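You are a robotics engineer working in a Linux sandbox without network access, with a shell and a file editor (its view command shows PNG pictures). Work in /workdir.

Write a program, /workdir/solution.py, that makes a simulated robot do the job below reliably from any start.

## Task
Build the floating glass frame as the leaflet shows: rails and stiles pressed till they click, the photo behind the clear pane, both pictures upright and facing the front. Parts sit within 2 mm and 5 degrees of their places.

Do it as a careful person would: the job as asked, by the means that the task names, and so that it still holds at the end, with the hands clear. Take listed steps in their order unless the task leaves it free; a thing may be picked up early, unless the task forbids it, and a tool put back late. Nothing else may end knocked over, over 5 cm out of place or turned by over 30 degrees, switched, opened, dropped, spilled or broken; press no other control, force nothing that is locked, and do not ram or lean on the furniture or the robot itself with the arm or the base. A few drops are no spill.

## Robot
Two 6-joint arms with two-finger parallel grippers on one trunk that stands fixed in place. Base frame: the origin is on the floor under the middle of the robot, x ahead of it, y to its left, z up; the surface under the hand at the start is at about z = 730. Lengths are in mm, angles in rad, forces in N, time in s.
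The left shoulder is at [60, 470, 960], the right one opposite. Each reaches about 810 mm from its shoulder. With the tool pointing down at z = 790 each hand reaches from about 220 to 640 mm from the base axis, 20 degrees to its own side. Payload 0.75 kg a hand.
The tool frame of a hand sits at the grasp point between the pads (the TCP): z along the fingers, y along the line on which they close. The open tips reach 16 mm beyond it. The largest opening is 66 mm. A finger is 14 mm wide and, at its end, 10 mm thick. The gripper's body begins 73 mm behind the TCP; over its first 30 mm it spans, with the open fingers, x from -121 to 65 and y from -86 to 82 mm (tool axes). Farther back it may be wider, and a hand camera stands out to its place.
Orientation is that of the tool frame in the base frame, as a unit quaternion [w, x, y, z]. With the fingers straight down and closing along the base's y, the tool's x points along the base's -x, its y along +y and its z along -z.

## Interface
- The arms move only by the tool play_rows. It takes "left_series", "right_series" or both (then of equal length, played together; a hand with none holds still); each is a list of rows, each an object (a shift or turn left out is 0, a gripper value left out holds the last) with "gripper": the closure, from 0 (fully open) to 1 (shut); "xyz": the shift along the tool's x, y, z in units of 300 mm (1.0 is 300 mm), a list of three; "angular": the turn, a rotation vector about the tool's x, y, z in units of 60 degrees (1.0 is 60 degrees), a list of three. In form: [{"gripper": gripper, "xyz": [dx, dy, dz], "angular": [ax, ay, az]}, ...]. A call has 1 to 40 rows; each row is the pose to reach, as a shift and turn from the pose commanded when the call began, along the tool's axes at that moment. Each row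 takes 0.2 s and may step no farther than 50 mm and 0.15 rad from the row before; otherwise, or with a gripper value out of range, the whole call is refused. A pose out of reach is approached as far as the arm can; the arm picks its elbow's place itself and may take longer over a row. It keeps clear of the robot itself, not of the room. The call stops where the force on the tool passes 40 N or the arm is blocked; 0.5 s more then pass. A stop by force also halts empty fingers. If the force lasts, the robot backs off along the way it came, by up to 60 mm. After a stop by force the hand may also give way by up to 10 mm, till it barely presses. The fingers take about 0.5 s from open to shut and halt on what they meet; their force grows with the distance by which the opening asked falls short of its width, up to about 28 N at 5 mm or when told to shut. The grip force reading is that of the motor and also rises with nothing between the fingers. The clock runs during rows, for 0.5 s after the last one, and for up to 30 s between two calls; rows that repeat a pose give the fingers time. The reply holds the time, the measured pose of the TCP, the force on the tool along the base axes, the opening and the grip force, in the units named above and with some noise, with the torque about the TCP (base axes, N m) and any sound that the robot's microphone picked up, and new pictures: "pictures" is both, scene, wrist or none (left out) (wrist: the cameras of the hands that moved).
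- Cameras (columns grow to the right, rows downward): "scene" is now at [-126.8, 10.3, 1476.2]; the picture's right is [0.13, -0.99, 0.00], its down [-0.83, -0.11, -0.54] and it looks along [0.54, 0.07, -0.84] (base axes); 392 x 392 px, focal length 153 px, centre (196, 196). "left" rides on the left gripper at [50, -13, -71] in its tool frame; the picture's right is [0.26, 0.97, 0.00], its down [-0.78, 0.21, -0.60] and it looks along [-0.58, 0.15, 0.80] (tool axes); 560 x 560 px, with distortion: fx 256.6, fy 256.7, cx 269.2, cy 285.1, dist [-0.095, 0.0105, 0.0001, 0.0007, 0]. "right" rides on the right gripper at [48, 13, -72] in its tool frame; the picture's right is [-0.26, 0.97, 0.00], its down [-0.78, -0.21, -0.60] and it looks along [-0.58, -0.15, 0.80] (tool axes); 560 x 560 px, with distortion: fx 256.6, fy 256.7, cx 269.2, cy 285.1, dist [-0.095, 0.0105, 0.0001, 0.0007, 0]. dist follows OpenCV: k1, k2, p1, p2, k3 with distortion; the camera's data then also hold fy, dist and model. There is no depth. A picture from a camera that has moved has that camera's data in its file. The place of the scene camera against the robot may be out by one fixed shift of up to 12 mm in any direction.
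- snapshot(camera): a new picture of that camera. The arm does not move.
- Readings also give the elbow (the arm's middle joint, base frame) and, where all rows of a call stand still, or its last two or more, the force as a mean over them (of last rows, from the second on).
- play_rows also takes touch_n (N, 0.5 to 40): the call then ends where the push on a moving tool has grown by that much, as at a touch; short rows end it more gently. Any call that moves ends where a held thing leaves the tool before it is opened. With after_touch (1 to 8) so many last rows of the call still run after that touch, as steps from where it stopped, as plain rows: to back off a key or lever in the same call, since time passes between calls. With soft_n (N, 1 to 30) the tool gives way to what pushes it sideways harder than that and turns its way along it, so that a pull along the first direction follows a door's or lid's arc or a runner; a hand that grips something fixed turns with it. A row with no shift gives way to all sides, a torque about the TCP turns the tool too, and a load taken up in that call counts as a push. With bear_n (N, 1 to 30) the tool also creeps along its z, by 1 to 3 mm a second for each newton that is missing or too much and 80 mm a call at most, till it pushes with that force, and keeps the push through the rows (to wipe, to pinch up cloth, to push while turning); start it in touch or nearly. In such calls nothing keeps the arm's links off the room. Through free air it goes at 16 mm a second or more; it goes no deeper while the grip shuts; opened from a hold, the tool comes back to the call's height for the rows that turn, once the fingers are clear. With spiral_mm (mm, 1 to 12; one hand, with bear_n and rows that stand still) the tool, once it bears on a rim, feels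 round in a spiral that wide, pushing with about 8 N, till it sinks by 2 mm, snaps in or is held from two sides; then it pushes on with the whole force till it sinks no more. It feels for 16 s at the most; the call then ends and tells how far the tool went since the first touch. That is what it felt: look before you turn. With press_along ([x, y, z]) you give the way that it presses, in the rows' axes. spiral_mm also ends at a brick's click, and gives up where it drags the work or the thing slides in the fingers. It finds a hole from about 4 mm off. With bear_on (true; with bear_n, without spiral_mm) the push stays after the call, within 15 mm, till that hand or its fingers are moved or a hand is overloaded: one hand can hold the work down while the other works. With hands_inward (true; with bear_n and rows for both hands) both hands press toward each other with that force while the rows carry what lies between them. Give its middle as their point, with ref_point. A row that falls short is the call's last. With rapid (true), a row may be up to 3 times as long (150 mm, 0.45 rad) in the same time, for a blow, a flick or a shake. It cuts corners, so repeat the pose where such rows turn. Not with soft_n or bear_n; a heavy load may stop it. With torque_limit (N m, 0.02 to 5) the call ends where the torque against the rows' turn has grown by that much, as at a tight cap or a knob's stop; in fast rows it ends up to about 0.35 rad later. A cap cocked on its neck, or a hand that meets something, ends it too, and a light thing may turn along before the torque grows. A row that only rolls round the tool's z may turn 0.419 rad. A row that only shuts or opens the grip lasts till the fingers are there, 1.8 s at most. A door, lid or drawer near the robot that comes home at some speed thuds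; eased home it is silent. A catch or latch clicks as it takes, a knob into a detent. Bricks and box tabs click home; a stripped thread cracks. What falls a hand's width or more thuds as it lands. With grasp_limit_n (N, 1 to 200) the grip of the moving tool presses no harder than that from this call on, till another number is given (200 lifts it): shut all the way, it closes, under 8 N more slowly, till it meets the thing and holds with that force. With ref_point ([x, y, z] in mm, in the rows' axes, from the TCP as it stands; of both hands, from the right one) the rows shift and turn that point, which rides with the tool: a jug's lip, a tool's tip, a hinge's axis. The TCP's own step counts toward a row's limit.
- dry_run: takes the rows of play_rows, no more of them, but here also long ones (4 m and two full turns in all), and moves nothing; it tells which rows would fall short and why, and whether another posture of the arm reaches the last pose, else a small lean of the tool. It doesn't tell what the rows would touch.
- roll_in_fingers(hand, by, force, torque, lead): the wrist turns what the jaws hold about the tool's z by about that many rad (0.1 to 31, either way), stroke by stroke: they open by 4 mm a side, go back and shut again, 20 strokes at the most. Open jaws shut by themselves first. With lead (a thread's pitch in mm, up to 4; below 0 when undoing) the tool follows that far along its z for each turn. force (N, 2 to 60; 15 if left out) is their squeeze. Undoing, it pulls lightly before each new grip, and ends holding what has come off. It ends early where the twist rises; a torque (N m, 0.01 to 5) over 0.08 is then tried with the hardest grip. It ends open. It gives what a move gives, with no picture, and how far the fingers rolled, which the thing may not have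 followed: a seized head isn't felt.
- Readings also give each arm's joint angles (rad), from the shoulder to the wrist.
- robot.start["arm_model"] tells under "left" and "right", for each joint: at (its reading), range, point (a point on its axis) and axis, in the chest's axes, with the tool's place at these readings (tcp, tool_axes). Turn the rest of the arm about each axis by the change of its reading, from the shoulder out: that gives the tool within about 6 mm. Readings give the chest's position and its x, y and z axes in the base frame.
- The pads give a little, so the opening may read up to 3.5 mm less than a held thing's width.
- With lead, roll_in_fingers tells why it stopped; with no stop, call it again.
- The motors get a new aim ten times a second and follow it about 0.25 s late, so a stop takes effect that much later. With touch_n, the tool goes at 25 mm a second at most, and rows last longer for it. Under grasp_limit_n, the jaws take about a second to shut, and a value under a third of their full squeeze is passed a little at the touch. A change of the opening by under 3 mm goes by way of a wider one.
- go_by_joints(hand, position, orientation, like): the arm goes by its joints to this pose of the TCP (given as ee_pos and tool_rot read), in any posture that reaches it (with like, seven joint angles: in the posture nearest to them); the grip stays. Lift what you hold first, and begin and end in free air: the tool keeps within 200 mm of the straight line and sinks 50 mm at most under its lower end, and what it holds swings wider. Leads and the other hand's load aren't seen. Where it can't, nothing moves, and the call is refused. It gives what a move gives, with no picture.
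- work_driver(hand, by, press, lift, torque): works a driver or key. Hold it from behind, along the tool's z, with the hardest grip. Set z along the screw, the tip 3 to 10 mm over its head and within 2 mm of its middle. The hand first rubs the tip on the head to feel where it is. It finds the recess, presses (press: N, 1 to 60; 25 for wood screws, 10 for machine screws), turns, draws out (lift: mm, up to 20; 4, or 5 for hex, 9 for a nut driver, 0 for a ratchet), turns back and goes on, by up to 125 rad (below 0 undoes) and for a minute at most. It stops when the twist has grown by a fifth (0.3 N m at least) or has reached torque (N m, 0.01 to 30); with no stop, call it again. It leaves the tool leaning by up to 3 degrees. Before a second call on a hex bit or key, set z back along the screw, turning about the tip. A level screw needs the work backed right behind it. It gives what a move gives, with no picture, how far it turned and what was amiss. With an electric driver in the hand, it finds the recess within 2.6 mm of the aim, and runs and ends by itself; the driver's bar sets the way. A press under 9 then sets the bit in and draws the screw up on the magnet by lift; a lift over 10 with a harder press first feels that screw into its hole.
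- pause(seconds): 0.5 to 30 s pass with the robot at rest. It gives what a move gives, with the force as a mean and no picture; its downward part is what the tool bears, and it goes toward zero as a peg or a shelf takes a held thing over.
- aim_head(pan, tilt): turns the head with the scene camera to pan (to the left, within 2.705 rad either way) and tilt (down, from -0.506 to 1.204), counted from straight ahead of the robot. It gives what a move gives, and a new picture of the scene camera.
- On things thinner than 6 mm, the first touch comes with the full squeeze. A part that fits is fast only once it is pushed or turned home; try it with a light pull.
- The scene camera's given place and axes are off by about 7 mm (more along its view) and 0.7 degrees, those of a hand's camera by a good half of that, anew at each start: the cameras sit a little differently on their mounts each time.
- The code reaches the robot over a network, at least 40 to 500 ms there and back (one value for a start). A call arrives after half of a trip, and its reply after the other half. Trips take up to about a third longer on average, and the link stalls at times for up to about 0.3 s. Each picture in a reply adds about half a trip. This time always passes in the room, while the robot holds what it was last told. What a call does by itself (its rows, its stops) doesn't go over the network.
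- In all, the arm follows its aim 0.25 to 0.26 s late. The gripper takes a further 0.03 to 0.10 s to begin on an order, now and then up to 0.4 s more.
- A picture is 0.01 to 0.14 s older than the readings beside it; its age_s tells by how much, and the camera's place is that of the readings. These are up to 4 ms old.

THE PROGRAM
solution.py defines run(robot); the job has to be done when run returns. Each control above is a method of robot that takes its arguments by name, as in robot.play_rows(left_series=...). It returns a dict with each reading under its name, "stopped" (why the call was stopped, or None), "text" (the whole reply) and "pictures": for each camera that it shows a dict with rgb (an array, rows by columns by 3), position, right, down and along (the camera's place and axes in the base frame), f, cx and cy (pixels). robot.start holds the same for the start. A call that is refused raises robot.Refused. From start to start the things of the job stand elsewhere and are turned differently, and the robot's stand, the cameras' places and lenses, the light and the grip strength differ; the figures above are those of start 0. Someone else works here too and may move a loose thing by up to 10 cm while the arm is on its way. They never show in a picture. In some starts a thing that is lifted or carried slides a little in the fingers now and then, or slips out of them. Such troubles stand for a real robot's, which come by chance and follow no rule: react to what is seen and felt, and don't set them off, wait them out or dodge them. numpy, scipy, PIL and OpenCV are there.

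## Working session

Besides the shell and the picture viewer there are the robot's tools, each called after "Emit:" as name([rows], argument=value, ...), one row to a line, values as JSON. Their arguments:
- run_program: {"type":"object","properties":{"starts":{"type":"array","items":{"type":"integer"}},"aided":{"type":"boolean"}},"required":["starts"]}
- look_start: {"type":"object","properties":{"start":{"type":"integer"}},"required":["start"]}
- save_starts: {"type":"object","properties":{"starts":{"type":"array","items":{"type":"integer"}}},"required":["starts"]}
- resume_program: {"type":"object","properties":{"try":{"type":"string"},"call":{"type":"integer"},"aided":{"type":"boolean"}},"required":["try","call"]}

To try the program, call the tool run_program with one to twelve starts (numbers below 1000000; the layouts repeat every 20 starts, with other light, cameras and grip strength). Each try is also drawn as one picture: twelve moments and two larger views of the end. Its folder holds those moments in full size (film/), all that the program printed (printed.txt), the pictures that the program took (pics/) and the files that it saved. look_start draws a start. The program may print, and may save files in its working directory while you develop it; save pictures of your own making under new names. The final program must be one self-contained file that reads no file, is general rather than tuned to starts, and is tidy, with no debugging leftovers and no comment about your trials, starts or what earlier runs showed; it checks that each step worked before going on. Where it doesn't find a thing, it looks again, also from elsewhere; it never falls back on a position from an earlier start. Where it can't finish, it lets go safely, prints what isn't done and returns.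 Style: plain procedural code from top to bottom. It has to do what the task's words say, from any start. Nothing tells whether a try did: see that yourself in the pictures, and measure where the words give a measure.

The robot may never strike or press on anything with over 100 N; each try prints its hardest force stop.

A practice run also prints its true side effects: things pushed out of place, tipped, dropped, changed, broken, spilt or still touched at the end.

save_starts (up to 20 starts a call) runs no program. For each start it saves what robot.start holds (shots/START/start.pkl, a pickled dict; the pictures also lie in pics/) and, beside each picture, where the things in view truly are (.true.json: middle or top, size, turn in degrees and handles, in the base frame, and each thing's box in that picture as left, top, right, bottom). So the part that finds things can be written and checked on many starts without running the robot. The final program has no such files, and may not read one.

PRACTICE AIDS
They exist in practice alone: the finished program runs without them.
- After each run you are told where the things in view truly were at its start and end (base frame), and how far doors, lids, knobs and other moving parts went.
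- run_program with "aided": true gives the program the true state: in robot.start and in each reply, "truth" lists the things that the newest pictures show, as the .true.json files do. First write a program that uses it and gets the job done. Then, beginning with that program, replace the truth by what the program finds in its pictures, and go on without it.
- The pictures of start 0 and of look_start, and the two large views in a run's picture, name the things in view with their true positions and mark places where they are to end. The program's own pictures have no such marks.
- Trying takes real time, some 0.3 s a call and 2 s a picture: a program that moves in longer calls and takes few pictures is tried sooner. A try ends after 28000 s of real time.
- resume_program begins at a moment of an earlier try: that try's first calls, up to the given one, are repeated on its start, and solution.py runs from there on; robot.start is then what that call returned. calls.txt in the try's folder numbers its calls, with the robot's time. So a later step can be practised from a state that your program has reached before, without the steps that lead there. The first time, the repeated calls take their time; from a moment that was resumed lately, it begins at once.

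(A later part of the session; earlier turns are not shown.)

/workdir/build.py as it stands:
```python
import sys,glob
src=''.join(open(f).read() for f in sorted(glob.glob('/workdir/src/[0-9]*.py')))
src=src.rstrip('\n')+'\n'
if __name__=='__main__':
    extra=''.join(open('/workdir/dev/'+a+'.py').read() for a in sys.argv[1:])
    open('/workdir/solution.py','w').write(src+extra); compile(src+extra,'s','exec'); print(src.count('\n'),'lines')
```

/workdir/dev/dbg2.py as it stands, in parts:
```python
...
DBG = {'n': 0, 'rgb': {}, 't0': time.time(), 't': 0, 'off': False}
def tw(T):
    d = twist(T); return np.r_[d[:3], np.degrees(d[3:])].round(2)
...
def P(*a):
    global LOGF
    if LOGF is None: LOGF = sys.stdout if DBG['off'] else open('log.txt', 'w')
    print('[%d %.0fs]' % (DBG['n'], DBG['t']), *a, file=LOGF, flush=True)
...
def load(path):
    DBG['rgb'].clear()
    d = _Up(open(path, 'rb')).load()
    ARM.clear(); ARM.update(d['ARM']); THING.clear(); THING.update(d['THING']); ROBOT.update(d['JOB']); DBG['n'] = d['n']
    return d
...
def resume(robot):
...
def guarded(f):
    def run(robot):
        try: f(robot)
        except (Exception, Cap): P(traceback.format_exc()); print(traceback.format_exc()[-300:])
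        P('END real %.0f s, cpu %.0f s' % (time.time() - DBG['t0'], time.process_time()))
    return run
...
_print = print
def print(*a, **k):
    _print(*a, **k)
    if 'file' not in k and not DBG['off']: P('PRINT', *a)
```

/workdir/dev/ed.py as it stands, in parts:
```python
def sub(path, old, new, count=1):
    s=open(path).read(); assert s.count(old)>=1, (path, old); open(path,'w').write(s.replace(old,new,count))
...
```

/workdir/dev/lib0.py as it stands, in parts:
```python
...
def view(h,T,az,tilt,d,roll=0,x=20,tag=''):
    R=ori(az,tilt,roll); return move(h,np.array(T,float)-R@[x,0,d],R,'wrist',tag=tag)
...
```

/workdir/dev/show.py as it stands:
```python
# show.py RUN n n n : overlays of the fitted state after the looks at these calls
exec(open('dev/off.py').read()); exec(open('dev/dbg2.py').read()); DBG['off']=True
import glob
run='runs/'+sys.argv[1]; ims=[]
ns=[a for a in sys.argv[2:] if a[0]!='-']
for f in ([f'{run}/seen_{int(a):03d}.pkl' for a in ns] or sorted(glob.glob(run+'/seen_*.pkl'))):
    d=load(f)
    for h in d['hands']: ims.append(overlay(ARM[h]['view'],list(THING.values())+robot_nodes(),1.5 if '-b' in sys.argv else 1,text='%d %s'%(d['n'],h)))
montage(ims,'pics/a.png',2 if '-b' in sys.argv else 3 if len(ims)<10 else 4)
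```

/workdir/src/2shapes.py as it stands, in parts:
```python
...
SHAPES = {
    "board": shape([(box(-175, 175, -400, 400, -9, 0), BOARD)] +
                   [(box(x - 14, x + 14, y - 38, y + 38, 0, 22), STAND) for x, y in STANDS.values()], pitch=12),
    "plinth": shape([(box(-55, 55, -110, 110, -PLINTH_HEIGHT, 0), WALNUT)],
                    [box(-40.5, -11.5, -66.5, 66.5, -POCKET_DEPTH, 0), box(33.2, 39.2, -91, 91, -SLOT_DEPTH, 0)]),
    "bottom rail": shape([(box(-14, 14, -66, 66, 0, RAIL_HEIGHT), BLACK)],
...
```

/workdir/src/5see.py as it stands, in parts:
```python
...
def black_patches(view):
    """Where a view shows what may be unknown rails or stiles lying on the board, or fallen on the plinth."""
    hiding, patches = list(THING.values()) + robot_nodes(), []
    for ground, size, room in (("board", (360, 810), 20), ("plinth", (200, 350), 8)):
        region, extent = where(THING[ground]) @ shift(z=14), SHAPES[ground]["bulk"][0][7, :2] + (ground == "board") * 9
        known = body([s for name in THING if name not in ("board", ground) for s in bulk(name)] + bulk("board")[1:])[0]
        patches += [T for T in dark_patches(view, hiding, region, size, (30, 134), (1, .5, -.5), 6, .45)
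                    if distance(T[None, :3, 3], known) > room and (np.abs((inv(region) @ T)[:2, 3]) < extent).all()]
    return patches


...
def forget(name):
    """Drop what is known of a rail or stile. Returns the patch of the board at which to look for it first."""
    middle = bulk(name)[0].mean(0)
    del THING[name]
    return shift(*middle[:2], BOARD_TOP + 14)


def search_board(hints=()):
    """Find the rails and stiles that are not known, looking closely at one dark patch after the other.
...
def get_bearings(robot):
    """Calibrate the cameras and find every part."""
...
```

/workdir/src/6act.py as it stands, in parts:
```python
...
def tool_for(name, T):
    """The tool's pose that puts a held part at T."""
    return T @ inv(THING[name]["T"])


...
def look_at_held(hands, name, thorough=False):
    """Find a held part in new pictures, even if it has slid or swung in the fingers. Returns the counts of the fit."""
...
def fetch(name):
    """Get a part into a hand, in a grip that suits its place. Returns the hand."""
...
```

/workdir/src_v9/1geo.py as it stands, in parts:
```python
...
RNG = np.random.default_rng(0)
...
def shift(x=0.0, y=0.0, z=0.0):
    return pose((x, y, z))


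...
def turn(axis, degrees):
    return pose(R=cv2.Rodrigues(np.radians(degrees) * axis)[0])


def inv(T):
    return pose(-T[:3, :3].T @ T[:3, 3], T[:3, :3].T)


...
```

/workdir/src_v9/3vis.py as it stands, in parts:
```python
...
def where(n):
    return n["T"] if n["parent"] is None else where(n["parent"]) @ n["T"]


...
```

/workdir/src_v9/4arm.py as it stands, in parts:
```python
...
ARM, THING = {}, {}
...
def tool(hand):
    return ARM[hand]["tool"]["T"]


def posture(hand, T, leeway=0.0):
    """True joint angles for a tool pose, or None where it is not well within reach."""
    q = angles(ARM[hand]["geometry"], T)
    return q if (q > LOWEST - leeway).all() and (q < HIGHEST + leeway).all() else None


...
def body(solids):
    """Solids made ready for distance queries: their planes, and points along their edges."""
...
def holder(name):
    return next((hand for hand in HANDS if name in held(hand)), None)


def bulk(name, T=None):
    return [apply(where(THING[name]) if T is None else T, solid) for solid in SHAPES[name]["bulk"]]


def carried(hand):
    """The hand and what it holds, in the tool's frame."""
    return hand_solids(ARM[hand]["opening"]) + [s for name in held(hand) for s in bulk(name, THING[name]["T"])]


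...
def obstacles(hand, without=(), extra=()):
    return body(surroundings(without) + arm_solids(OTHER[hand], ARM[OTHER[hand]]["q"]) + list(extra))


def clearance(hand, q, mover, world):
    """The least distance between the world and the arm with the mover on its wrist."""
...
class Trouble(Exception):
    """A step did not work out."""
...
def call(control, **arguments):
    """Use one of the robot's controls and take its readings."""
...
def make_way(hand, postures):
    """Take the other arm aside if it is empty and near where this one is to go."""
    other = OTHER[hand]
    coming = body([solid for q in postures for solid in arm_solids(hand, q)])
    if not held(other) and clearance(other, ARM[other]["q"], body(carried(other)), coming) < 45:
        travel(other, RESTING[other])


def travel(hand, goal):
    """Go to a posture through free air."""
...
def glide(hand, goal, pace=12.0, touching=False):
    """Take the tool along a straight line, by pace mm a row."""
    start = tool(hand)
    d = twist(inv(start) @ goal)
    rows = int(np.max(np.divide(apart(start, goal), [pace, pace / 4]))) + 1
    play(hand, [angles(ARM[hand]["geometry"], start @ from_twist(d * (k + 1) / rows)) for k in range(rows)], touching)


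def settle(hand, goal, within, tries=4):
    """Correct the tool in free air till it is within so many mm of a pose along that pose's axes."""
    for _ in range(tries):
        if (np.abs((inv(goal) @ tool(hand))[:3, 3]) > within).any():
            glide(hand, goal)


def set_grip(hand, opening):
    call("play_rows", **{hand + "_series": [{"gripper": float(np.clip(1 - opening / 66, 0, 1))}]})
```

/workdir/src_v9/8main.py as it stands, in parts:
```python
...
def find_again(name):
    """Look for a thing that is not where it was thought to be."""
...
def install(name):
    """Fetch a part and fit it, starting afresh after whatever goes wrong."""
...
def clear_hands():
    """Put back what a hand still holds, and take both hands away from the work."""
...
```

```bash
cd /workdir && python - <<'EOF'
exec(open('dev/ed.py').read())
sub('src/5see.py','''[0][7, :2] + (ground == "board") * 9''','''[0][7, :2]''')
EOF
cat > dev/t20.py <<'EOF'
# practice: go on from a moment at which the bottom rail lies on the plinth; then lay it on its side and recover from that
_lay = lay
def lay(view, others, patch, form, lie=np.eye(4)):
    r = _lay(view, others, patch, form, lie); P('LAY', [k for k, s in SHAPES.items() if s is form][0], tw(lie)[3:], r[1][:3].round(), 'cam', (where(view['node']) - patch)[:3, 3].round(), 'z', patch[2, 3].round()); return r
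def topple(hand, sign):
    name = 'bottom rail'
    for _ in range(3000):
        T = where(THING['plinth']) @ shift(RNG.uniform(-150, -115), RNG.uniform(-40, 60), RNG.uniform(25, 45)) @ turn(Z, RNG.choice([0, 180]) + RNG.uniform(-40, 40)) @ turn(Y, RNG.choice([-1, 1]) * 68) @ shift(z=-12)
        q = posture(hand, tool_for(name, T))
        if q is not None and T[0, 2] * sign > 0 and clearance(hand, q, body(carried(hand)), obstacles(hand)) > 8: break
    else: raise Trouble('no pose to topple from')
    travel(hand, q); THING[name].update(T=where(THING[name]), parent=None); set_grip(hand, 66); call('pause', seconds=1)
    glide(hand, shift(z=40) @ tool(hand), 6); search_board([forget(name)])
def run(robot):
    resume(robot)
    search_board([where(THING['plinth']) @ shift(-90, -20, -6)])
    topple(fetch('bottom rail'), -1)
    install('bottom rail')
    clear_hands()
run = guarded(run)
EOF
python build.py dbg2 t20
```

```text
1947 lines
```

Emit:
resume_program(try="039_start234", call=50)

```text
start 234: the program ran to its end; ended at 204 s after 12 calls; force stops 0; side effects: ff bottom is still touched; picture: runs/041_start234/film.png
truly, at the start (base frame, mm): sunset photo pane middle [443.0, 190.0, 816.0], turned -90.0 degrees; clear cover pane middle [518.0, 250.0, 816.0], turned -90.0 degrees; backdrop picture middle [538.0, -305.0, 850.0], turned -90.0 degrees; mortised bottom rail middle [375.0, 187.0, 751.0], turned -107.0 degrees; grooved stile middle [368.0, -232.0, 753.0], turned -88.0 degrees; grooved stile middle [360.0, -286.0, 753.0], turned -93.0 degrees; nailed top rail middle [423.0, -371.0, 747.0], turned -157.0 degrees; floating frame parts board middle [425.0, -50.0, 745.0], turned -90.0 degrees; weighted plinth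 middle [475.0, -50.0, 749.0], turned -90.0 degrees; round foot middle [520.0, -545.0, 739.0], turned -90.0 degrees; finial collar middle [520.0, -625.0, 735.0], turned -90.0 degrees; tapered stem middle [610.0, -545.0, 741.0], turned -90.0 degrees; floating glass frame leaflet middle [767.0, -73.0, 863.0], turned -91.0 degrees
truly, at the end (base frame, mm): sunset photo pane middle [443.0, 190.0, 816.0], turned -90.0 degrees; clear cover pane middle [518.0, 250.0, 816.0], turned -90.0 degrees; backdrop picture middle [538.0, -305.0, 850.0], turned -90.0 degrees; mortised bottom rail middle [426.0, -84.0, 802.0], turned 85.0 degrees; grooved stile middle [368.0, -232.0, 753.0], turned -88.0 degrees; grooved stile middle [360.0, -286.0, 753.0], turned -93.0 degrees; nailed top rail middle [423.0, -371.0, 747.0], turned -157.0 degrees; floating frame parts board middle [425.0, -50.0, 745.0], turned -90.0 degrees; weighted plinth middle [475.0, -50.0, 749.0], turned -90.0 degrees; floating glass frame leaflet middle [767.0, -73.0, 863.0], turned -91.0 degrees
RESUMED (np.float64(0.5000000000001847), '/workdir/runs/039_start234/seen_050.pkl')
  File "solution.py", line 2104, in run
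    topple(fetch('bottom rail'), -1)
    ~~~~~~^^^^^^^^^^^^^^^^^^^^^^^^^^
  File "solution.py", line 2098, in topple
    else: raise Trouble('no pose to topple from')
          ^^^^^^^^^^^^^^^^^^^^^^^^^^^^^^^^^^^^^^^
<run_path>.Trouble: no pose to topple from
```

```bash
cd /workdir && ./lg 041_start234 50 70 'innov|miss \[' | cut -c1-180 | head -24; cat > /tmp/k4.py <<'EOF'
exec(open('dev/off.py').read()); exec(open('dev/dbg2.py').read()); DBG['off']=True
import glob
load(sorted(glob.glob('runs/041_start234/seen_*.pkl'))[-1]); name='bottom rail'; hand=holder(name); n=0
W=obstacles(hand); M=body(carried(hand))
for _ in range(6000):
    a=[RNG.uniform(-150,-85),RNG.uniform(-100,100),RNG.uniform(25,55),RNG.uniform(-180,180),RNG.choice([-1,1])*RNG.uniform(52,70)]
    T = where(THING['plinth']) @ shift(*a[:3]) @ turn(Z,a[3]) @ turn(Y,a[4]) @ shift(z=-12)
    q = posture(hand, tool_for(name, T))
    if q is not None and clearance(hand,q,M,W)>8:
        n+=1
        if n<15: _print(np.round(a),T[:3,2])
_print(n)
EOF
python /tmp/k4.py
```

```text
[50 0s] RESUMED (np.float64(0.5000000000001847), '/workdir/runs/039_start234/seen_050.pkl')
[50 0s] PRINT RESUMED (np.float64(0.5000000000001847), '/workdir/runs/039_start234/seen_050.pkl')
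[52 182s] r 7 at [363.08 -64.54 1011.39] F [4.1, 4.7, 1.8] op 66.1 
[53 182s] LOOK ['right'] () 0.6s plinth 258/326 board 27/29 photo 68/70 clear 58/60 backdr 341/341 first 126/126 second 152/160 top ra 46/46
[53 182s] LAY bottom rail [0. 0. 0.] [199. 215. 215.] cam [-74. 55. 311.] z 773.0
[53 182s] PLAN bottom rail right cost 0.0 pad [0. 0. 17.] dir [0. -0. -1.] camx [0. -1. 0.] stop None 3.7s
[54 190s] r 1 at [363.43 -64.34 1012.57] F [5.0, 3.7, 1.5] op 45.9 
[55 196s] r 25 at [406.1 -72.67 823.7] F [2.4, 2.2, 1.1] op 45.9 
[56 196s] LOOK ['right'] ['bottom rail'] 0.6s plinth 220/225 board 20/29 photo 183/207 clear 199/210 bottom 166/190(35/35)
[56 196s] bottom rail moved [-0.22 0.44 -0. 0. -0. -0.09] at [-47.59 -33.41 -0. 0. -0. -5.24] sd [0.13 0.13 0.02 0. 0. 0.07]
[57 198s] r 4 at [403.88 -74.41 808.09] F [0.9, 1.5, 0.0] op 45.9 
[58 200s] r 6 at [404.77 -73.77 786.54] F [-0.2, -0.5, 1.1] op 45.9 
[59 200s] LOOK ['right'] ['bottom rail'] 0.4s plinth 172/182 board 18/25 photo 124/130 clear 95/104 bottom 145/183(26/30)
[59 200s] bottom rail moved [0.02 0.2 -0. -0. -0. -0.07] at [-47.55 -33.19 -0.01 0. -0. -5.31] sd [0.11 0.1 0.02 0. 0. 0.06]
[60 202s] r 1 at [404.49 -73.54 786.39] F [-0.4, -0.2, -0.3] op 26.5 
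[61 204s] r 8 at [403.77 -74.1 816.87] F [-0.9, -0.9, -2.8] op 26.5 
[62 204s] LOOK ['right'] ['bottom rail'] 0.5s plinth 115/115 board 11/18 photo 172/189 clear 172/182 bottom 160/169(33/33)
[62 204s] bottom rail moved [0.01 -0.35 0.19 0.25 -0.94 0.07] at [-48.43 -34.41 30.71 0.04 -0.68 -5.2] sd [0.07 0.04 0.1 0.13 0.19 0.04]
[62 204s] Traceback (most recent call last):
 File "solution.py", line 2051, in run
 try: f(robot)
 ~^^^^^^^
 File "solution.py", line 2104, in run
 topple(fetch('bottom rail'), -1)
[-105.   30.   46.  -40.   54.] [ 0.62 -0.52  0.58]
[-140.  -10.   49.  -97.   59.] [-0.1  -0.85  0.51]
[ -90.  -87.   50. -156.   58.] [-0.78 -0.35  0.53]
[ -91.   12.   42. -110.   61.] [-0.3  -0.83  0.48]
[-102.  -65.   37. -157.   54.] [-0.74 -0.31  0.59]
[ -97.   -2.   55. -114.   69.] [-0.38 -0.86  0.35]
[-112.  -75.   47.  -79.   55.] [ 0.16 -0.81  0.57]
[-103.   -3.   55.   99.  -57.] [ 0.14 -0.82  0.55]
[-127.   83.   48.  -81.   52.] [ 0.12 -0.78  0.61]
[ -93.   20.   49. -113.   58.] [-0.32 -0.78  0.53]
[-92.   2.  30. -99.  60.] [-0.13 -0.86  0.5 ]
[-94. -73.  41. -38. -60.] [-0.69  0.53  0.49]
[-145.   32.   46.  -46.   59.] [ 0.6  -0.62  0.51]
[-92.  76.  41.  74. -60.] [-0.23 -0.84  0.5 ]
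619
```

```bash
cd /workdir && cat > dev/t20.py <<'EOF'
# practice: the bottom rail is laid on its side on purpose, twice, and has to be found, rolled upright and fitted
_lay = lay
def lay(view, others, patch, form, lie=np.eye(4)):
    r = _lay(view, others, patch, form, lie)
    if DBG.get('toppled'): P('LAY', [k for k, s in SHAPES.items() if s is form][0], tw(lie)[3:], r[1][:3].round(), 'cam', (inv(patch) @ where(view['node']))[:3, 3].round(), 'z', patch[2, 3].round())
    return r
def topple(hand, sign):
    name = 'bottom rail'; W = obstacles(hand); M = body(carried(hand)); DBG['toppled'] = 1
    for _ in range(20000):
        T = where(THING['plinth']) @ shift(RNG.uniform(-150, -95), RNG.uniform(-70, 90), RNG.uniform(15, 45)) @ turn(Z, RNG.uniform(-180, 180)) @ turn(Y, RNG.choice([-1, 1]) * RNG.uniform(58, 70)) @ shift(z=-12)
        q = posture(hand, tool_for(name, T))
        if q is not None and T[0, 2] * sign > .3 and body(bulk(name, T))[1][:, 0].max() < where(THING['plinth'])[0, 3] - 75 and clearance(hand, q, M, W) > 8: break
    else: raise Trouble('no pose to topple from')
    make_way(hand, [q]); travel(hand, q); THING[name].update(T=where(THING[name]), parent=None); set_grip(hand, 66); call('pause', seconds=1)
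    glide(hand, shift(z=40) @ tool(hand), 6); n = DBG['n']; search_board([forget(name)])
    print('found after', DBG['n'] - n, 'calls, groove toward', where(THING[name])[:3, 2].round(1))
def run(robot):
    get_bearings(robot)
    for sign in (-1, 1):
        for k in range(3):
            try: hand = fetch('bottom rail'); break
            except Missing as m: print(m); find_again('bottom rail')
        topple(hand, sign)
    install('bottom rail')
    clear_hands()
DBG['allow'] = 900
run = guarded(run)
EOF
python build.py dbg2 t20
```

```text
1947 lines
```

Emit:
run_program(starts=[194,192,188,193])

```text
start 194: the program ran to its end; ended at 249 s after 92 calls; force stops 0; side effects: none; picture: runs/042_start194/film.png
truly, at the start (base frame, mm): sunset photo pane middle [443.0, 190.0, 816.0], turned -90.0 degrees; clear cover pane middle [518.0, 250.0, 816.0], turned -90.0 degrees; backdrop picture middle [538.0, -305.0, 850.0], turned -90.0 degrees; mortised bottom rail middle [375.0, 187.0, 751.0], turned -107.0 degrees; grooved stile middle [368.0, -232.0, 753.0], turned -88.0 degrees; grooved stile middle [360.0, -286.0, 753.0], turned -93.0 degrees; nailed top rail middle [423.0, -371.0, 747.0], turned -157.0 degrees; floating frame parts board middle [425.0, -50.0, 745.0], turned -90.0 degrees; weighted plinth middle [475.0, -50.0, 749.0], turned -90.0 degrees
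truly, at the end (base frame, mm): sunset photo pane middle [443.0, 190.0, 816.0], turned -90.0 degrees; clear cover pane middle [518.0, 250.0, 816.0], turned -90.0 degrees; backdrop picture middle [537.0, -305.0, 850.0], turned -90.0 degrees; mortised bottom rail middle [448.0, -51.0, 764.0], turned 90.0 degrees; grooved stile middle [368.0, -232.0, 753.0], turned -88.0 degrees; grooved stile middle [360.0, -286.0, 753.0], turned -93.0 degrees; nailed top rail middle [423.0, -371.0, 747.0], turned -157.0 degrees; round foot middle [520.0, -545.0, 739.0], turned -90.0 degrees
found after 3 calls, groove toward [0. 0. 1.]
found after 3 calls, groove toward [-0.  0.  1.]

start 192: the program ran to its end; ended at 312 s after 107 calls; force stops 0; side effects: none; picture: runs/042_start192/film.png
truly, at the start (base frame, mm): sunset photo pane middle [443.0, 340.0, 816.0], turned -90.0 degrees; clear cover pane middle [518.0, 400.0, 816.0], turned -90.0 degrees; backdrop picture middle [538.0, -155.0, 850.0], turned -90.0 degrees; mortised bottom rail middle [371.0, 333.0, 751.0], turned 108.0 degrees; grooved stile middle [368.0, -82.0, 753.0], turned -88.0 degrees; grooved stile middle [360.0, -136.0, 753.0], turned -93.0 degrees; nailed top rail middle [380.0, -237.0, 747.0], turned -145.0 degrees; floating frame parts board middle [425.0, 100.0, 745.0], turned -90.0 degrees; round foot middle [520.0, -395.0, 739.0], turned -90.0 degrees; weighted plinth middle [475.0, 100.0, 749.0], turned -90.0 degrees; tapered stem middle [610.0, -395.0, 741.0], turned -90.0 degrees; finial collar middle [520.0, -475.0, 735.0], turned -90.0 degrees
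truly, at the end (base frame, mm): sunset photo pane middle [443.0, 340.0, 816.0], turned -90.0 degrees; clear cover pane middle [518.0, 400.0, 816.0], turned -90.0 degrees; backdrop picture middle [537.0, -155.0, 850.0], turned -90.0 degrees; mortised bottom rail middle [444.0, 102.0, 764.0], turned -90.0 degrees; grooved stile middle [368.0, -82.0, 753.0], turned -88.0 degrees; grooved stile middle [360.0, -136.0, 753.0], turned -93.0 degrees; nailed top rail middle [380.0, -237.0, 747.0], turned -145.0 degrees; round foot middle [520.0, -395.0, 739.0], turned -90.0 degrees; finial collar middle [520.0, -475.0, 735.0], turned -90.0 degrees; ball bead middle [520.0, -565.0, 744.0], turned -90.0 degrees; candle cup middle [610.0, -475.0, 747.0], turned -90.0 degrees
found after 3 calls, groove toward [ 0. -0.  1.]
found after 3 calls, groove toward [ 0. -0.  1.]

start 188: the program ran to its end; ended at 230 s after 77 calls; force stops 0; side effects: none; picture: runs/042_start188/film.png
truly, at the start (base frame, mm): sunset photo pane middle [443.0, 390.0, 816.0], turned -90.0 degrees; clear cover pane middle [518.0, 450.0, 816.0], turned -90.0 degrees; backdrop picture middle [538.0, -105.0, 850.0], turned -90.0 degrees; mortised bottom rail middle [317.0, 408.0, 751.0], turned 146.0 degrees; grooved stile middle [368.0, -32.0, 753.0], turned -88.0 degrees; grooved stile middle [360.0, -86.0, 753.0], turned -93.0 degrees; nailed top rail middle [365.0, -170.0, 747.0], turned -2.0 degrees; floating frame parts board middle [425.0, 150.0, 745.0], turned -90.0 degrees; weighted plinth middle [475.0, 150.0, 749.0], turned -90.0 degrees; round foot middle [520.0, -345.0, 739.0], turned -90.0 degrees; tapered stem middle [610.0, -345.0, 741.0], turned -90.0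 degrees; floating glass frame leaflet middle [764.0, 240.0, 863.0], turned -100.0 degrees; finial collar middle [520.0, -425.0, 735.0], turned -90.0 degrees
truly, at the end (base frame, mm): sunset photo pane middle [443.0, 390.0, 816.0], turned -90.0 degrees; clear cover pane middle [518.0, 450.0, 816.0], turned -90.0 degrees; backdrop picture middle [537.0, -105.0, 850.0], turned -90.0 degrees; mortised bottom rail middle [447.0, 152.0, 764.0], turned -90.0 degrees; grooved stile middle [368.0, -32.0, 753.0], turned -88.0 degrees; grooved stile middle [360.0, -86.0, 753.0], turned -93.0 degrees; nailed top rail middle [365.0, -170.0, 747.0], turned -2.0 degrees; finial collar middle [520.0, -425.0, 735.0], turned -90.0 degrees; ball bead middle [520.0, -515.0, 744.0], turned -90.0 degrees; round foot middle [520.0, -345.0, 739.0], turned -90.0 degrees; spacer ring middle [520.0, -595.0, 734.0], turned -90.0 degrees; candle cup middle [610.0, -425.0, 747.0], turned -90.0 degrees
found after 3 calls, groove toward [-0.  0.  1.]
found after 3 calls, groove toward [-0.  0.  1.]

start 193: the program ran to its end; ended at 113 s after 37 calls; force stops 0; side effects: none; picture: runs/042_start193/film.png
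truly, at the start (base frame, mm): sunset photo pane middle [543.0, 290.0, 816.0], turned -90.0 degrees; clear cover pane middle [618.0, 350.0, 816.0], turned -90.0 degrees; backdrop picture middle [638.0, -205.0, 850.0], turned -90.0 degrees; mortised bottom rail middle [435.0, 290.0, 751.0], turned -86.0 degrees; grooved stile middle [468.0, -132.0, 753.0], turned -88.0 degrees; grooved stile middle [460.0, -186.0, 753.0], turned -93.0 degrees; nailed top rail middle [465.0, -270.0, 747.0], turned -2.0 degrees
truly, at the end (base frame, mm): sunset photo pane middle [543.0, 290.0, 816.0], turned -90.0 degrees; clear cover pane middle [618.0, 350.0, 816.0], turned -90.0 degrees; backdrop picture middle [638.0, -205.0, 850.0], turned -90.0 degrees; mortised bottom rail middle [423.0, 29.0, 751.0], turned -57.0 degrees; grooved stile middle [468.0, -132.0, 753.0], turned -88.0 degrees; grooved stile middle [460.0, -186.0, 753.0], turned -93.0 degrees; nailed top rail middle [465.0, -270.0, 747.0], turned -2.0 degrees; floating frame parts board middle [525.0, 50.0, 745.0], turned -90.0 degrees; weighted plinth middle [575.0, 50.0, 749.0], turned -90.0 degrees; round foot middle [620.0, -445.0, 739.0], turned -90.0 degrees; tapered stem middle [710.0, -445.0, 741.0], turned -90.0 degrees; floating glass frame leaflet middle [835.0, -65.0, 863.0], turned -93.0 degrees; finial collar middle [620.0, -525.0, 735.0], turned -90.0 degrees; candle cup middle [710.0, -525.0, 747.0], turned -90.0 degrees
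found after 3 calls, groove toward [-0.  0.  1.]
is made up for from now on
       ~~~~^^^^^^^^^^^^^^^^
  File "solution.py", line 755, in send
    check_hold()
    ~~~~~~~~~~^^
  File "solution.py", line 724, in check_hold
    raise Missing(name, "has slipped out of the fingers")
<run_path>.Missing: the bottom rail has slipped out of the fingers
```

```bash
cd /workdir && cat > dev/t20.py <<'EOF'
# practice: the bottom rail is tipped over the plinth's edge on purpose, and has to be found, rolled upright and fitted
_lay = lay
def lay(view, others, patch, form, lie=np.eye(4)):
    r = _lay(view, others, patch, form, lie)
    if DBG.get('toppled'): P('LAY', [k for k, s in SHAPES.items() if s is form][0], tw(lie)[3:], r[1][:3].round(), 'cam', (inv(patch) @ where(view['node']))[:3, 3].round(), 'z', patch[2, 3].round())
    return r
def topple(hand, drop):
    name = 'bottom rail'; DBG['toppled'] = 1
    for yaw in (0, 180):
        T = where(THING['plinth']) @ shift(-60, RNG.uniform(-20, 20), drop) @ turn(Z, yaw)
        q = posture(hand, tool_for(name, shift(z=15) @ T))
        if q is not None: break
    make_way(hand, [q]); travel(hand, q); look_at_held([hand], name); glide(hand, tool_for(name, T), 5); settle(hand, tool_for(name, T), 1)
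    THING[name].update(T=where(THING[name]), parent=None); set_grip(hand, 66); call('pause', seconds=1)
    glide(hand, shift(z=40) @ tool(hand), 6); n = DBG['n']; search_board([forget(name)])
    print('found after', DBG['n'] - n, 'calls, groove toward', where(THING[name])[:3, 2].round(1), 'at', tw(inv(where(THING['plinth'])) @ where(THING[name]))[:3])
def run(robot):
    get_bearings(robot)
    for drop in (25, 35):
        for k in range(3):
            try: topple(fetch('bottom rail'), drop); break
            except Missing as m: print(m); find_again('bottom rail')
    install('bottom rail')
    clear_hands()
DBG['allow'] = 900
run = guarded(run)
EOF
python build.py dbg2 t20
```

```text
1947 lines
```

Emit:
run_program(starts=[194,192,188])

```text
start 194: the program ran to its end; ended at 725 s after 172 calls; force stops 0; side effects: none; picture: runs/043_start194/film.png
truly, at the start (base frame, mm): sunset photo pane middle [443.0, 190.0, 816.0], turned -90.0 degrees; clear cover pane middle [518.0, 250.0, 816.0], turned -90.0 degrees; backdrop picture middle [538.0, -305.0, 850.0], turned -90.0 degrees; mortised bottom rail middle [375.0, 187.0, 751.0], turned -107.0 degrees; grooved stile middle [368.0, -232.0, 753.0], turned -88.0 degrees; grooved stile middle [360.0, -286.0, 753.0], turned -93.0 degrees; nailed top rail middle [423.0, -371.0, 747.0], turned -157.0 degrees; floating frame parts board middle [425.0, -50.0, 745.0], turned -90.0 degrees; weighted plinth middle [475.0, -50.0, 749.0], turned -90.0 degrees
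truly, at the end (base frame, mm): sunset photo pane middle [443.0, 190.0, 816.0], turned -90.0 degrees; clear cover pane middle [518.0, 250.0, 816.0], turned -90.0 degrees; backdrop picture middle [537.0, -305.0, 850.0], turned -90.0 degrees; mortised bottom rail middle [391.0, -43.0, 753.0], turned -91.0 degrees; grooved stile middle [368.0, -232.0, 753.0], turned -88.0 degrees; grooved stile middle [360.0, -286.0, 753.0], turned -93.0 degrees; nailed top rail middle [423.0, -371.0, 747.0], turned -157.0 degrees; floating frame parts board middle [425.0, -50.0, 745.0], turned -90.0 degrees; weighted plinth middle [467.0, -48.0, 749.0], turned -90.0 degrees
found after 12 calls, groove toward [-1.   0.1 -0. ] at [-67.07   6.66  -5.97]
DBG['n']; search_board([forget(name)])
                                                            ~~~~~~~~~~~~^^^^^^^^^^^^^^^^
  File "solution.py", line 1179, in search_board
    raise Trouble("not all rails and stiles are to be found")
<run_path>.Trouble: not all rails and stiles are to be found

start 192: the program ran to its end; ended at 1488 s after 282 calls; force stops 0; side effects: none; picture: runs/043_start192/film.png
truly, at the start (base frame, mm): sunset photo pane middle [443.0, 340.0, 816.0], turned -90.0 degrees; clear cover pane middle [518.0, 400.0, 816.0], turned -90.0 degrees; backdrop picture middle [538.0, -155.0, 850.0], turned -90.0 degrees; mortised bottom rail middle [371.0, 333.0, 751.0], turned 108.0 degrees; grooved stile middle [368.0, -82.0, 753.0], turned -88.0 degrees; grooved stile middle [360.0, -136.0, 753.0], turned -93.0 degrees; nailed top rail middle [380.0, -237.0, 747.0], turned -145.0 degrees; floating frame parts board middle [425.0, 100.0, 745.0], turned -90.0 degrees; round foot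 middle [520.0, -395.0, 739.0], turned -90.0 degrees; weighted plinth middle [475.0, 100.0, 749.0], turned -90.0 degrees; tapered stem middle [610.0, -395.0, 741.0], turned -90.0 degrees; finial collar middle [520.0, -475.0, 735.0], turned -90.0 degrees
truly, at the end (base frame, mm): sunset photo pane middle [443.0, 340.0, 816.0], turned -90.0 degrees; clear cover pane middle [518.0, 400.0, 816.0], turned -90.0 degrees; backdrop picture middle [537.0, -155.0, 850.0], turned -90.0 degrees; mortised bottom rail middle [368.0, 82.0, 751.0], turned 90.0 degrees; grooved stile middle [369.0, -59.0, 753.0], turned -94.0 degrees; grooved stile middle [360.0, -136.0, 753.0], turned -93.0 degrees; nailed top rail middle [380.0, -237.0, 747.0], turned -145.0 degrees; round foot middle [520.0, -395.0, 739.0], turned -90.0 degrees; floating frame parts board middle [425.0, 100.0, 745.0], turned -90.0 degrees; weighted plinth middle [475.0, 100.0, 749.0], turned -90.0 degrees; finial collar middle [520.0, -475.0, 735.0], turned -90.0 degrees; tapered stem middle [610.0, -395.0, 741.0], turned -90.0 degrees; candle cup middle [610.0, -475.0, 747.0], turned -90.0 degrees; ball bead middle [520.0, -565.0, 744.0], turned -90.0 degrees; spool spindle middle [700.0, -395.0, 745.0], turned -90.0 degrees; floating glass frame leaflet middle [754.0, 101.0, 863.0], turned -83.0 degrees
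found after 41 calls, groove toward [ 0. -1. -0.] at [-111.36 -168.4    -5.96]
the bottom rail is not between the fingers
the bottom rail is not between the fingers
the bottom rail is not between the fingers
the bottom rail is not between the fingers; trying again
the bottom rail is not between the fingers; trying again
the bottom rail is not between the fingers; trying again
the bottom rail is not between the fingers; trying again
the bottom rail is not between the fingers; trying again
the bottom rail is not between the fingers; trying again
not all rails and stiles are to be found; trying again
the bottom rail is not where it was; trying again
in install
    if THING[name]['parent'] is not THING['plinth']: _install(name)
                                                     ~~~~~~~~^^^^^^
  File "solution.py", line 1924, in install
    raise Trouble(f"the {name} could not be fitted")
<run_path>.Trouble: the bottom rail could not be fitted

start 188: the program ran to its end; ended at 435 s after 74 calls; force stops 0; side effects: none; picture: runs/043_start188/film.png
truly, at the start (base frame, mm): sunset photo pane middle [443.0, 390.0, 816.0], turned -90.0 degrees; clear cover pane middle [518.0, 450.0, 816.0], turned -90.0 degrees; backdrop picture middle [538.0, -105.0, 850.0], turned -90.0 degrees; mortised bottom rail middle [317.0, 408.0, 751.0], turned 146.0 degrees; grooved stile middle [368.0, -32.0, 753.0], turned -88.0 degrees; grooved stile middle [360.0, -86.0, 753.0], turned -93.0 degrees; nailed top rail middle [365.0, -170.0, 747.0], turned -2.0 degrees; floating frame parts board middle [425.0, 150.0, 745.0], turned -90.0 degrees; weighted plinth middle [475.0, 150.0, 749.0], turned -90.0 degrees; round foot middle [520.0, -345.0, 739.0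], turned -90.0 degrees; tapered stem middle [610.0, -345.0, 741.0], turned -90.0 degrees; floating glass frame leaflet middle [764.0, 240.0, 863.0], turned -100.0 degrees; finial collar middle [520.0, -425.0, 735.0], turned -90.0 degrees
truly, at the end (base frame, mm): sunset photo pane middle [443.0, 390.0, 816.0], turned -90.0 degrees; clear cover pane middle [518.0, 450.0, 816.0], turned -90.0 degrees; backdrop picture middle [538.0, -105.0, 850.0], turned -90.0 degrees; mortised bottom rail middle [366.0, 139.0, 751.0], turned 90.0 degrees; grooved stile middle [368.0, -32.0, 753.0], turned -88.0 degrees; grooved stile middle [360.0, -86.0, 753.0], turned -93.0 degrees; nailed top rail middle [365.0, -170.0, 747.0], turned -2.0 degrees; floating frame parts board middle [425.0, 150.0, 745.0], turned -90.0 degrees; weighted plinth middle [475.0, 150.0, 749.0], turned -90.0 degrees; round foot middle [520.0, -345.0, 739.0], turned -90.0 degrees; floating glass frame leaflet middle [764.0, 240.0, 863.0], turned -100.0 degrees; tapered stem middle [610.0, -345.0, 741.0], turned -90.0 degrees; finial collar middle [520.0, -425.0, 735.0], turned -90.0 degrees
DBG['n']; search_board([forget(name)])
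                                                            ~~~~~~~~~~~~^^^^^^^^^^^^^^^^
  File "solution.py", line 1179, in search_board
    raise Trouble("not all rails and stiles are to be found")
<run_path>.Trouble: not all rails and stiles are to be found
```

```bash
cd /workdir; ./lg 043_start194 30 130 'innov|miss \[|moved' | grep -E "LAY|PLAN|PRINT|LOOK.*bottom rail" | cut -c1-190 | head -60
```

```text
[30 149s] LOOK ['left'] ['bottom rail'] 1.0s plinth 116/161 board 0/17 bottom 211/214(47/48) first 99/101 second 46/46 top ra 7/8
[30 149s] PLAN bottom rail right cost 0.0 pad [0. 0. 17.] dir [0. 0. -1.] camx [-0. 1. 0.] stop None 4.7s
[34 166s] LOOK ['right'] ['bottom rail'] 0.8s plinth 46/53 board 20/21 photo 488/492 clear 106/106 bottom 176/192(35/35)
[37 170s] LOOK ['right'] ['bottom rail'] 0.5s plinth 11/14 board 17/17 photo 360/368 clear 58/58 bottom 149/181(23/24)
[40 174s] LOOK ['right'] ['bottom rail'] 0.5s plinth 47/57 board 13/13 photo 371/371 bottom 162/165(27/27)
[43 185s] LOOK ['right'] ['bottom rail'] 1.1s plinth 132/139 board 5/17 bottom 148/158(20/22) first 74/74 second 83/96 top ra 51/53
[54 206s] LAY bottom rail [0. 0. 0.] [75. 110. 206.] cam [-49. 54. 322.] z 753.0
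[54 206s] LAY bottom rail [0. 90. 0.] [70. 105. 105.] cam [-49. 54. 322.] z 753.0
[54 206s] LAY bottom rail [-0. -90. -0.] [147. 182. 198.] cam [-49. 54. 322.] z 753.0
[54 206s] LAY bottom rail [0. 0. 0.] [75. 110. 206.] cam [-49. 54. 322.] z 753.0
[54 206s] LAY bottom rail [0. 90. 0.] [70. 105. 105.] cam [-49. 54. 322.] z 753.0
[54 206s] LAY bottom rail [-0. -90. -0.] [147. 182. 198.] cam [-49. 54. 322.] z 753.0
[56 226s] LAY bottom rail [0. 0. 0.] [69. 72. 168.] cam [1. -191. 307.] z 753.0
[56 226s] LAY bottom rail [0. 90. 0.] [100. 106. 114.] cam [1. -191. 307.] z 753.0
[56 226s] LAY bottom rail [-0. -90. -0.] [65. 65. 65.] cam [1. -191. 307.] z 753.0
[56 226s] LAY bottom rail [0. 0. 0.] [61. 71. 166.] cam [1. -191. 307.] z 753.0
[56 226s] LAY bottom rail [0. 90. 0.] [100. 106. 114.] cam [1. -191. 307.] z 753.0
[56 226s] LAY bottom rail [-0. -90. -0.] [65. 65. 65.] cam [1. -191. 307.] z 753.0
[63 254s] LAY bottom rail [0. 0. 0.] [90. 104. 194.] cam [-193. -223. 248.] z 753.0
[63 254s] LAY bottom rail [0. 90. 0.] [83. 95. 95.] cam [-193. -223. 248.] z 753.0
[63 254s] LAY bottom rail [-0. -90. -0.] [187. 198. 207.] cam [-193. -223. 248.] z 753.0
[63 254s] PRINT found after 12 calls, groove toward [-1. 0.1 -0.] at [-67.07 6.66 -5.97]
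[63 254s] PLAN bottom rail right cost 4.0 pad [7. -42. 12.] dir [-1. 0. -0.] camx [0. 1. 0.] stop [-112.43 -5.05 182.16 12.24 -53.82 -37.03] 14.9s
[66 283s] LOOK ['right'] ['bottom rail'] 0.5s plinth 94/111 board 0/11 first 124/124 second 88/98 top ra 42/43 bottom 39/39(8/8)
[69 287s] LOOK ['right'] ['bottom rail'] 0.5s plinth 44/57 board 0/8 first 144/148 second 58/60 top ra 29/31 bottom 64/77(17/17)
[76 297s] LOOK ['right'] ['bottom rail'] 0.5s plinth 0/63 board 0/8 first 84/86 second 50/51 top ra 15/17 bottom 45/55(8/8)
[77 302s] PLAN bottom rail left cost 0.8 pad [0. 0. 17.] dir [0. -0.5 -0.87] camx [0. -0.87 0.5] stop [-151.8 -53.6 -19.98 -0. -0. 0.8] 60.5s
[81 339s] LOOK ['left', 'right'] ['bottom rail'] 0.8s plinth 187/237 board 1/20 clear 91/91 first 83/95 second 90/91 top ra 43/43 bottom 178/178(28/28)
[86 345s] LOOK ['left', 'right'] ['bottom rail'] 0.8s plinth 135/166 board 0/10 clear 50/50 first 79/85 second 84/85 top ra 42/42 bottom 178/179(28/28)
[93 353s] LOOK ['left', 'right'] ['bottom rail'] 0.8s plinth 211/232 board 0/11 backdr 99/99 first 80/89 second 84/85 top ra 42/42 bottom 174/177(28/28)
[96 366s] LOOK ['left'] ['bottom rail'] 0.5s plinth 41/50 first 62/84 bottom 177/177(31/31)
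[102 375s] LOOK ['left'] ['bottom rail'] 0.7s plinth 50/57 first 18/25 bottom 194/194(32/32)
[102 375s] PLAN bottom rail right cost 0.0 pad [0. 0. 17.] dir [0. 0. -1.] camx [-0. -1. -0.] stop None 5.2s
[106 393s] LOOK ['right'] ['bottom rail'] 0.6s plinth 60/65 board 28/28 photo 341/359 bottom 183/183(27/27)
[109 397s] LOOK ['right'] ['bottom rail'] 0.5s plinth 19/19 board 26/27 photo 278/284 clear 24/24 bottom 156/192(31/32)
[112 402s] LOOK ['right'] ['bottom rail'] 0.9s plinth 46/47 board 17/17 photo 131/135 bottom 165/168(32/32)
[114 405s] LOOK ['right'] ['bottom rail'] 0.5s plinth 93/93 board 13/19 photo 340/363 clear 307/315 bottom 163/168(30/32)
[129 438s] LAY bottom rail [0. 0. 0.] [96. 114. 214.] cam [-140. 47. 288.] z 753.0
[129 438s] LAY bottom rail [0. 90. 0.] [67. 114. 114.] cam [-140. 47. 288.] z 753.0
[129 438s] LAY bottom rail [-0. -90. -0.] [147. 194. 214.] cam [-140. 47. 288.] z 753.0
[129 438s] LAY bottom rail [0. 0. 0.] [98. 114. 214.] cam [-140. 47. 288.] z 753.0
[129 438s] LAY bottom rail [0. 90. 0.] [67. 114. 114.] cam [-140. 47. 288.] z 753.0
[129 438s] LAY bottom rail [-0. -90. -0.] [146. 193. 214.] cam [-140. 47. 288.] z 753.0
```

```bash
cd /workdir && ./lg 043_start188 15 60 'innov|miss \[|moved' | grep -E "LAY|PLAN|PRINT" | cut -c1-150 | head -20; echo; ./lg 043_start192 15 75 'innov|miss \[|moved' | grep -E "LAY|PLAN|PRINT" | cut -c1-150 | tail -22;  python dev/show.py 043_start188 $(ls runs/043_start188/seen_* | sed 's/.*seen_0*//; s/.pkl//' | awk '$1>26' | head -3)
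```

```text
[28 94s] LAY bottom rail [0. 0. 0.] [95. 96. 196.] cam [36. -50. 306.] z 753.0
[28 94s] LAY bottom rail [0. 90. 0.] [98. 138. 184.] cam [36. -50. 306.] z 753.0
[28 94s] LAY bottom rail [-0. -90. -0.] [77. 100. 100.] cam [36. -50. 306.] z 753.0
[28 94s] LAY bottom rail [0. 0. 0.] [95. 96. 196.] cam [36. -50. 306.] z 753.0
[28 94s] LAY bottom rail [0. 90. 0.] [98. 138. 184.] cam [36. -50. 306.] z 753.0
[28 94s] LAY bottom rail [-0. -90. -0.] [77. 100. 100.] cam [36. -50. 306.] z 753.0
[30 107s] LAY bottom rail [0. 0. 0.] [98. 98. 200.] cam [11. -56. 323.] z 753.0
[30 107s] LAY bottom rail [0. 90. 0.] [56. 96. 96.] cam [11. -56. 323.] z 753.0
[30 107s] LAY bottom rail [-0. -90. -0.] [56. 58. 58.] cam [11. -56. 323.] z 753.0
[30 107s] LAY bottom rail [0. 0. 0.] [98. 98. 200.] cam [11. -56. 323.] z 753.0
[30 107s] LAY bottom rail [0. 90. 0.] [56. 96. 96.] cam [11. -56. 323.] z 753.0
[30 107s] LAY bottom rail [-0. -90. -0.] [56. 58. 58.] cam [11. -56. 323.] z 753.0
[32 120s] LAY bottom rail [0. 0. 0.] [100. 100. 198.] cam [-108. -73. 291.] z 753.0
[32 120s] LAY bottom rail [0. 90. 0.] [69. 69. 69.] cam [-108. -73. 291.] z 753.0
[32 120s] LAY bottom rail [-0. -90. -0.] [109. 149. 157.] cam [-108. -73. 291.] z 753.0
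[32 120s] LAY bottom rail [0. 0. 0.] [100. 100. 198.] cam [-108. -73. 291.] z 753.0
[32 120s] LAY bottom rail [0. 90. 0.] [69. 69. 69.] cam [-108. -73. 291.] z 753.0
[32 120s] LAY bottom rail [-0. -90. -0.] [109. 149. 157.] cam [-108. -73. 291.] z 753.0
[34 133s] LAY bottom rail [0. 0. 0.] [89. 89. 191.] cam [-2. -73. 290.] z 753.0
[34 133s] LAY bottom rail [0. 90. 0.] [48. 88. 88.] cam [-2. -73. 290.] z 753.0

[68 343s] LAY bottom rail [-0. -90. -0.] [41. 48. 48.] cam [18. -80. 308.] z 753.0
[68 343s] LAY top rail [0. 0. 0.] [45. 50. 50.] cam [18. -80. 308.] z 753.0
[68 343s] LAY bottom rail [0. 0. 0.] [45. 57. 151.] cam [18. -80. 308.] z 753.0
[68 343s] LAY bottom rail [0. 90. 0.] [42. 62. 96.] cam [18. -80. 308.] z 753.0
[68 343s] LAY bottom rail [-0. -90. -0.] [41. 48. 48.] cam [18. -80. 308.] z 753.0
[68 343s] LAY top rail [0. 0. 0.] [45. 50. 50.] cam [18. -80. 308.] z 753.0
[70 358s] LAY bottom rail [0. 0. 0.] [83. 105. 200.] cam [3. -66. 335.] z 753.0
[70 358s] LAY bottom rail [0. 90. 0.] [50. 96. 96.] cam [3. -66. 335.] z 753.0
[70 358s] LAY bottom rail [-0. -90. -0.] [50. 96. 96.] cam [3. -66. 335.] z 753.0
[70 358s] LAY top rail [0. 0. 0.] [83. 98. 98.] cam [3. -66. 335.] z 753.0
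[72 370s] LAY bottom rail [0. 0. 0.] [76. 76. 174.] cam [-150. -50. 234.] z 753.0
[72 370s] LAY bottom rail [0. 90. 0.] [66. 74. 74.] cam [-150. -50. 234.] z 753.0
[72 370s] LAY bottom rail [-0. -90. -0.] [73. 87. 174.] cam [-150. -50. 234.] z 753.0
[72 370s] LAY bottom rail [0. 0. 0.] [76. 76. 174.] cam [-150. -50. 234.] z 753.0
[72 370s] LAY bottom rail [0. 90. 0.] [66. 74. 74.] cam [-150. -50. 234.] z 753.0
[72 370s] LAY bottom rail [-0. -90. -0.] [72. 85. 174.] cam [-150. -50. 234.] z 753.0
[74 387s] LAY bottom rail [0. 0. 0.] [100. 115. 214.] cam [39. 11. 291.] z 753.0
[74 387s] LAY bottom rail [0. 90. 0.] [110. 150. 205.] cam [39. 11. 291.] z 753.0
[74 387s] LAY bottom rail [-0. -90. -0.] [58. 114. 114.] cam [39. 11. 291.] z 753.0
[74 387s] LAY bottom rail [0. 0. 0.] [100. 115. 214.] cam [39. 11. 291.] z 753.0
[74 387s] LAY bottom rail [0. 90. 0.] [108. 148. 203.] cam [39. 11. 291.] z 753.0
[74 387s] LAY bottom rail [-0. -90. -0.] [61. 114. 114.] cam [39. 11. 291.] z 753.0
```

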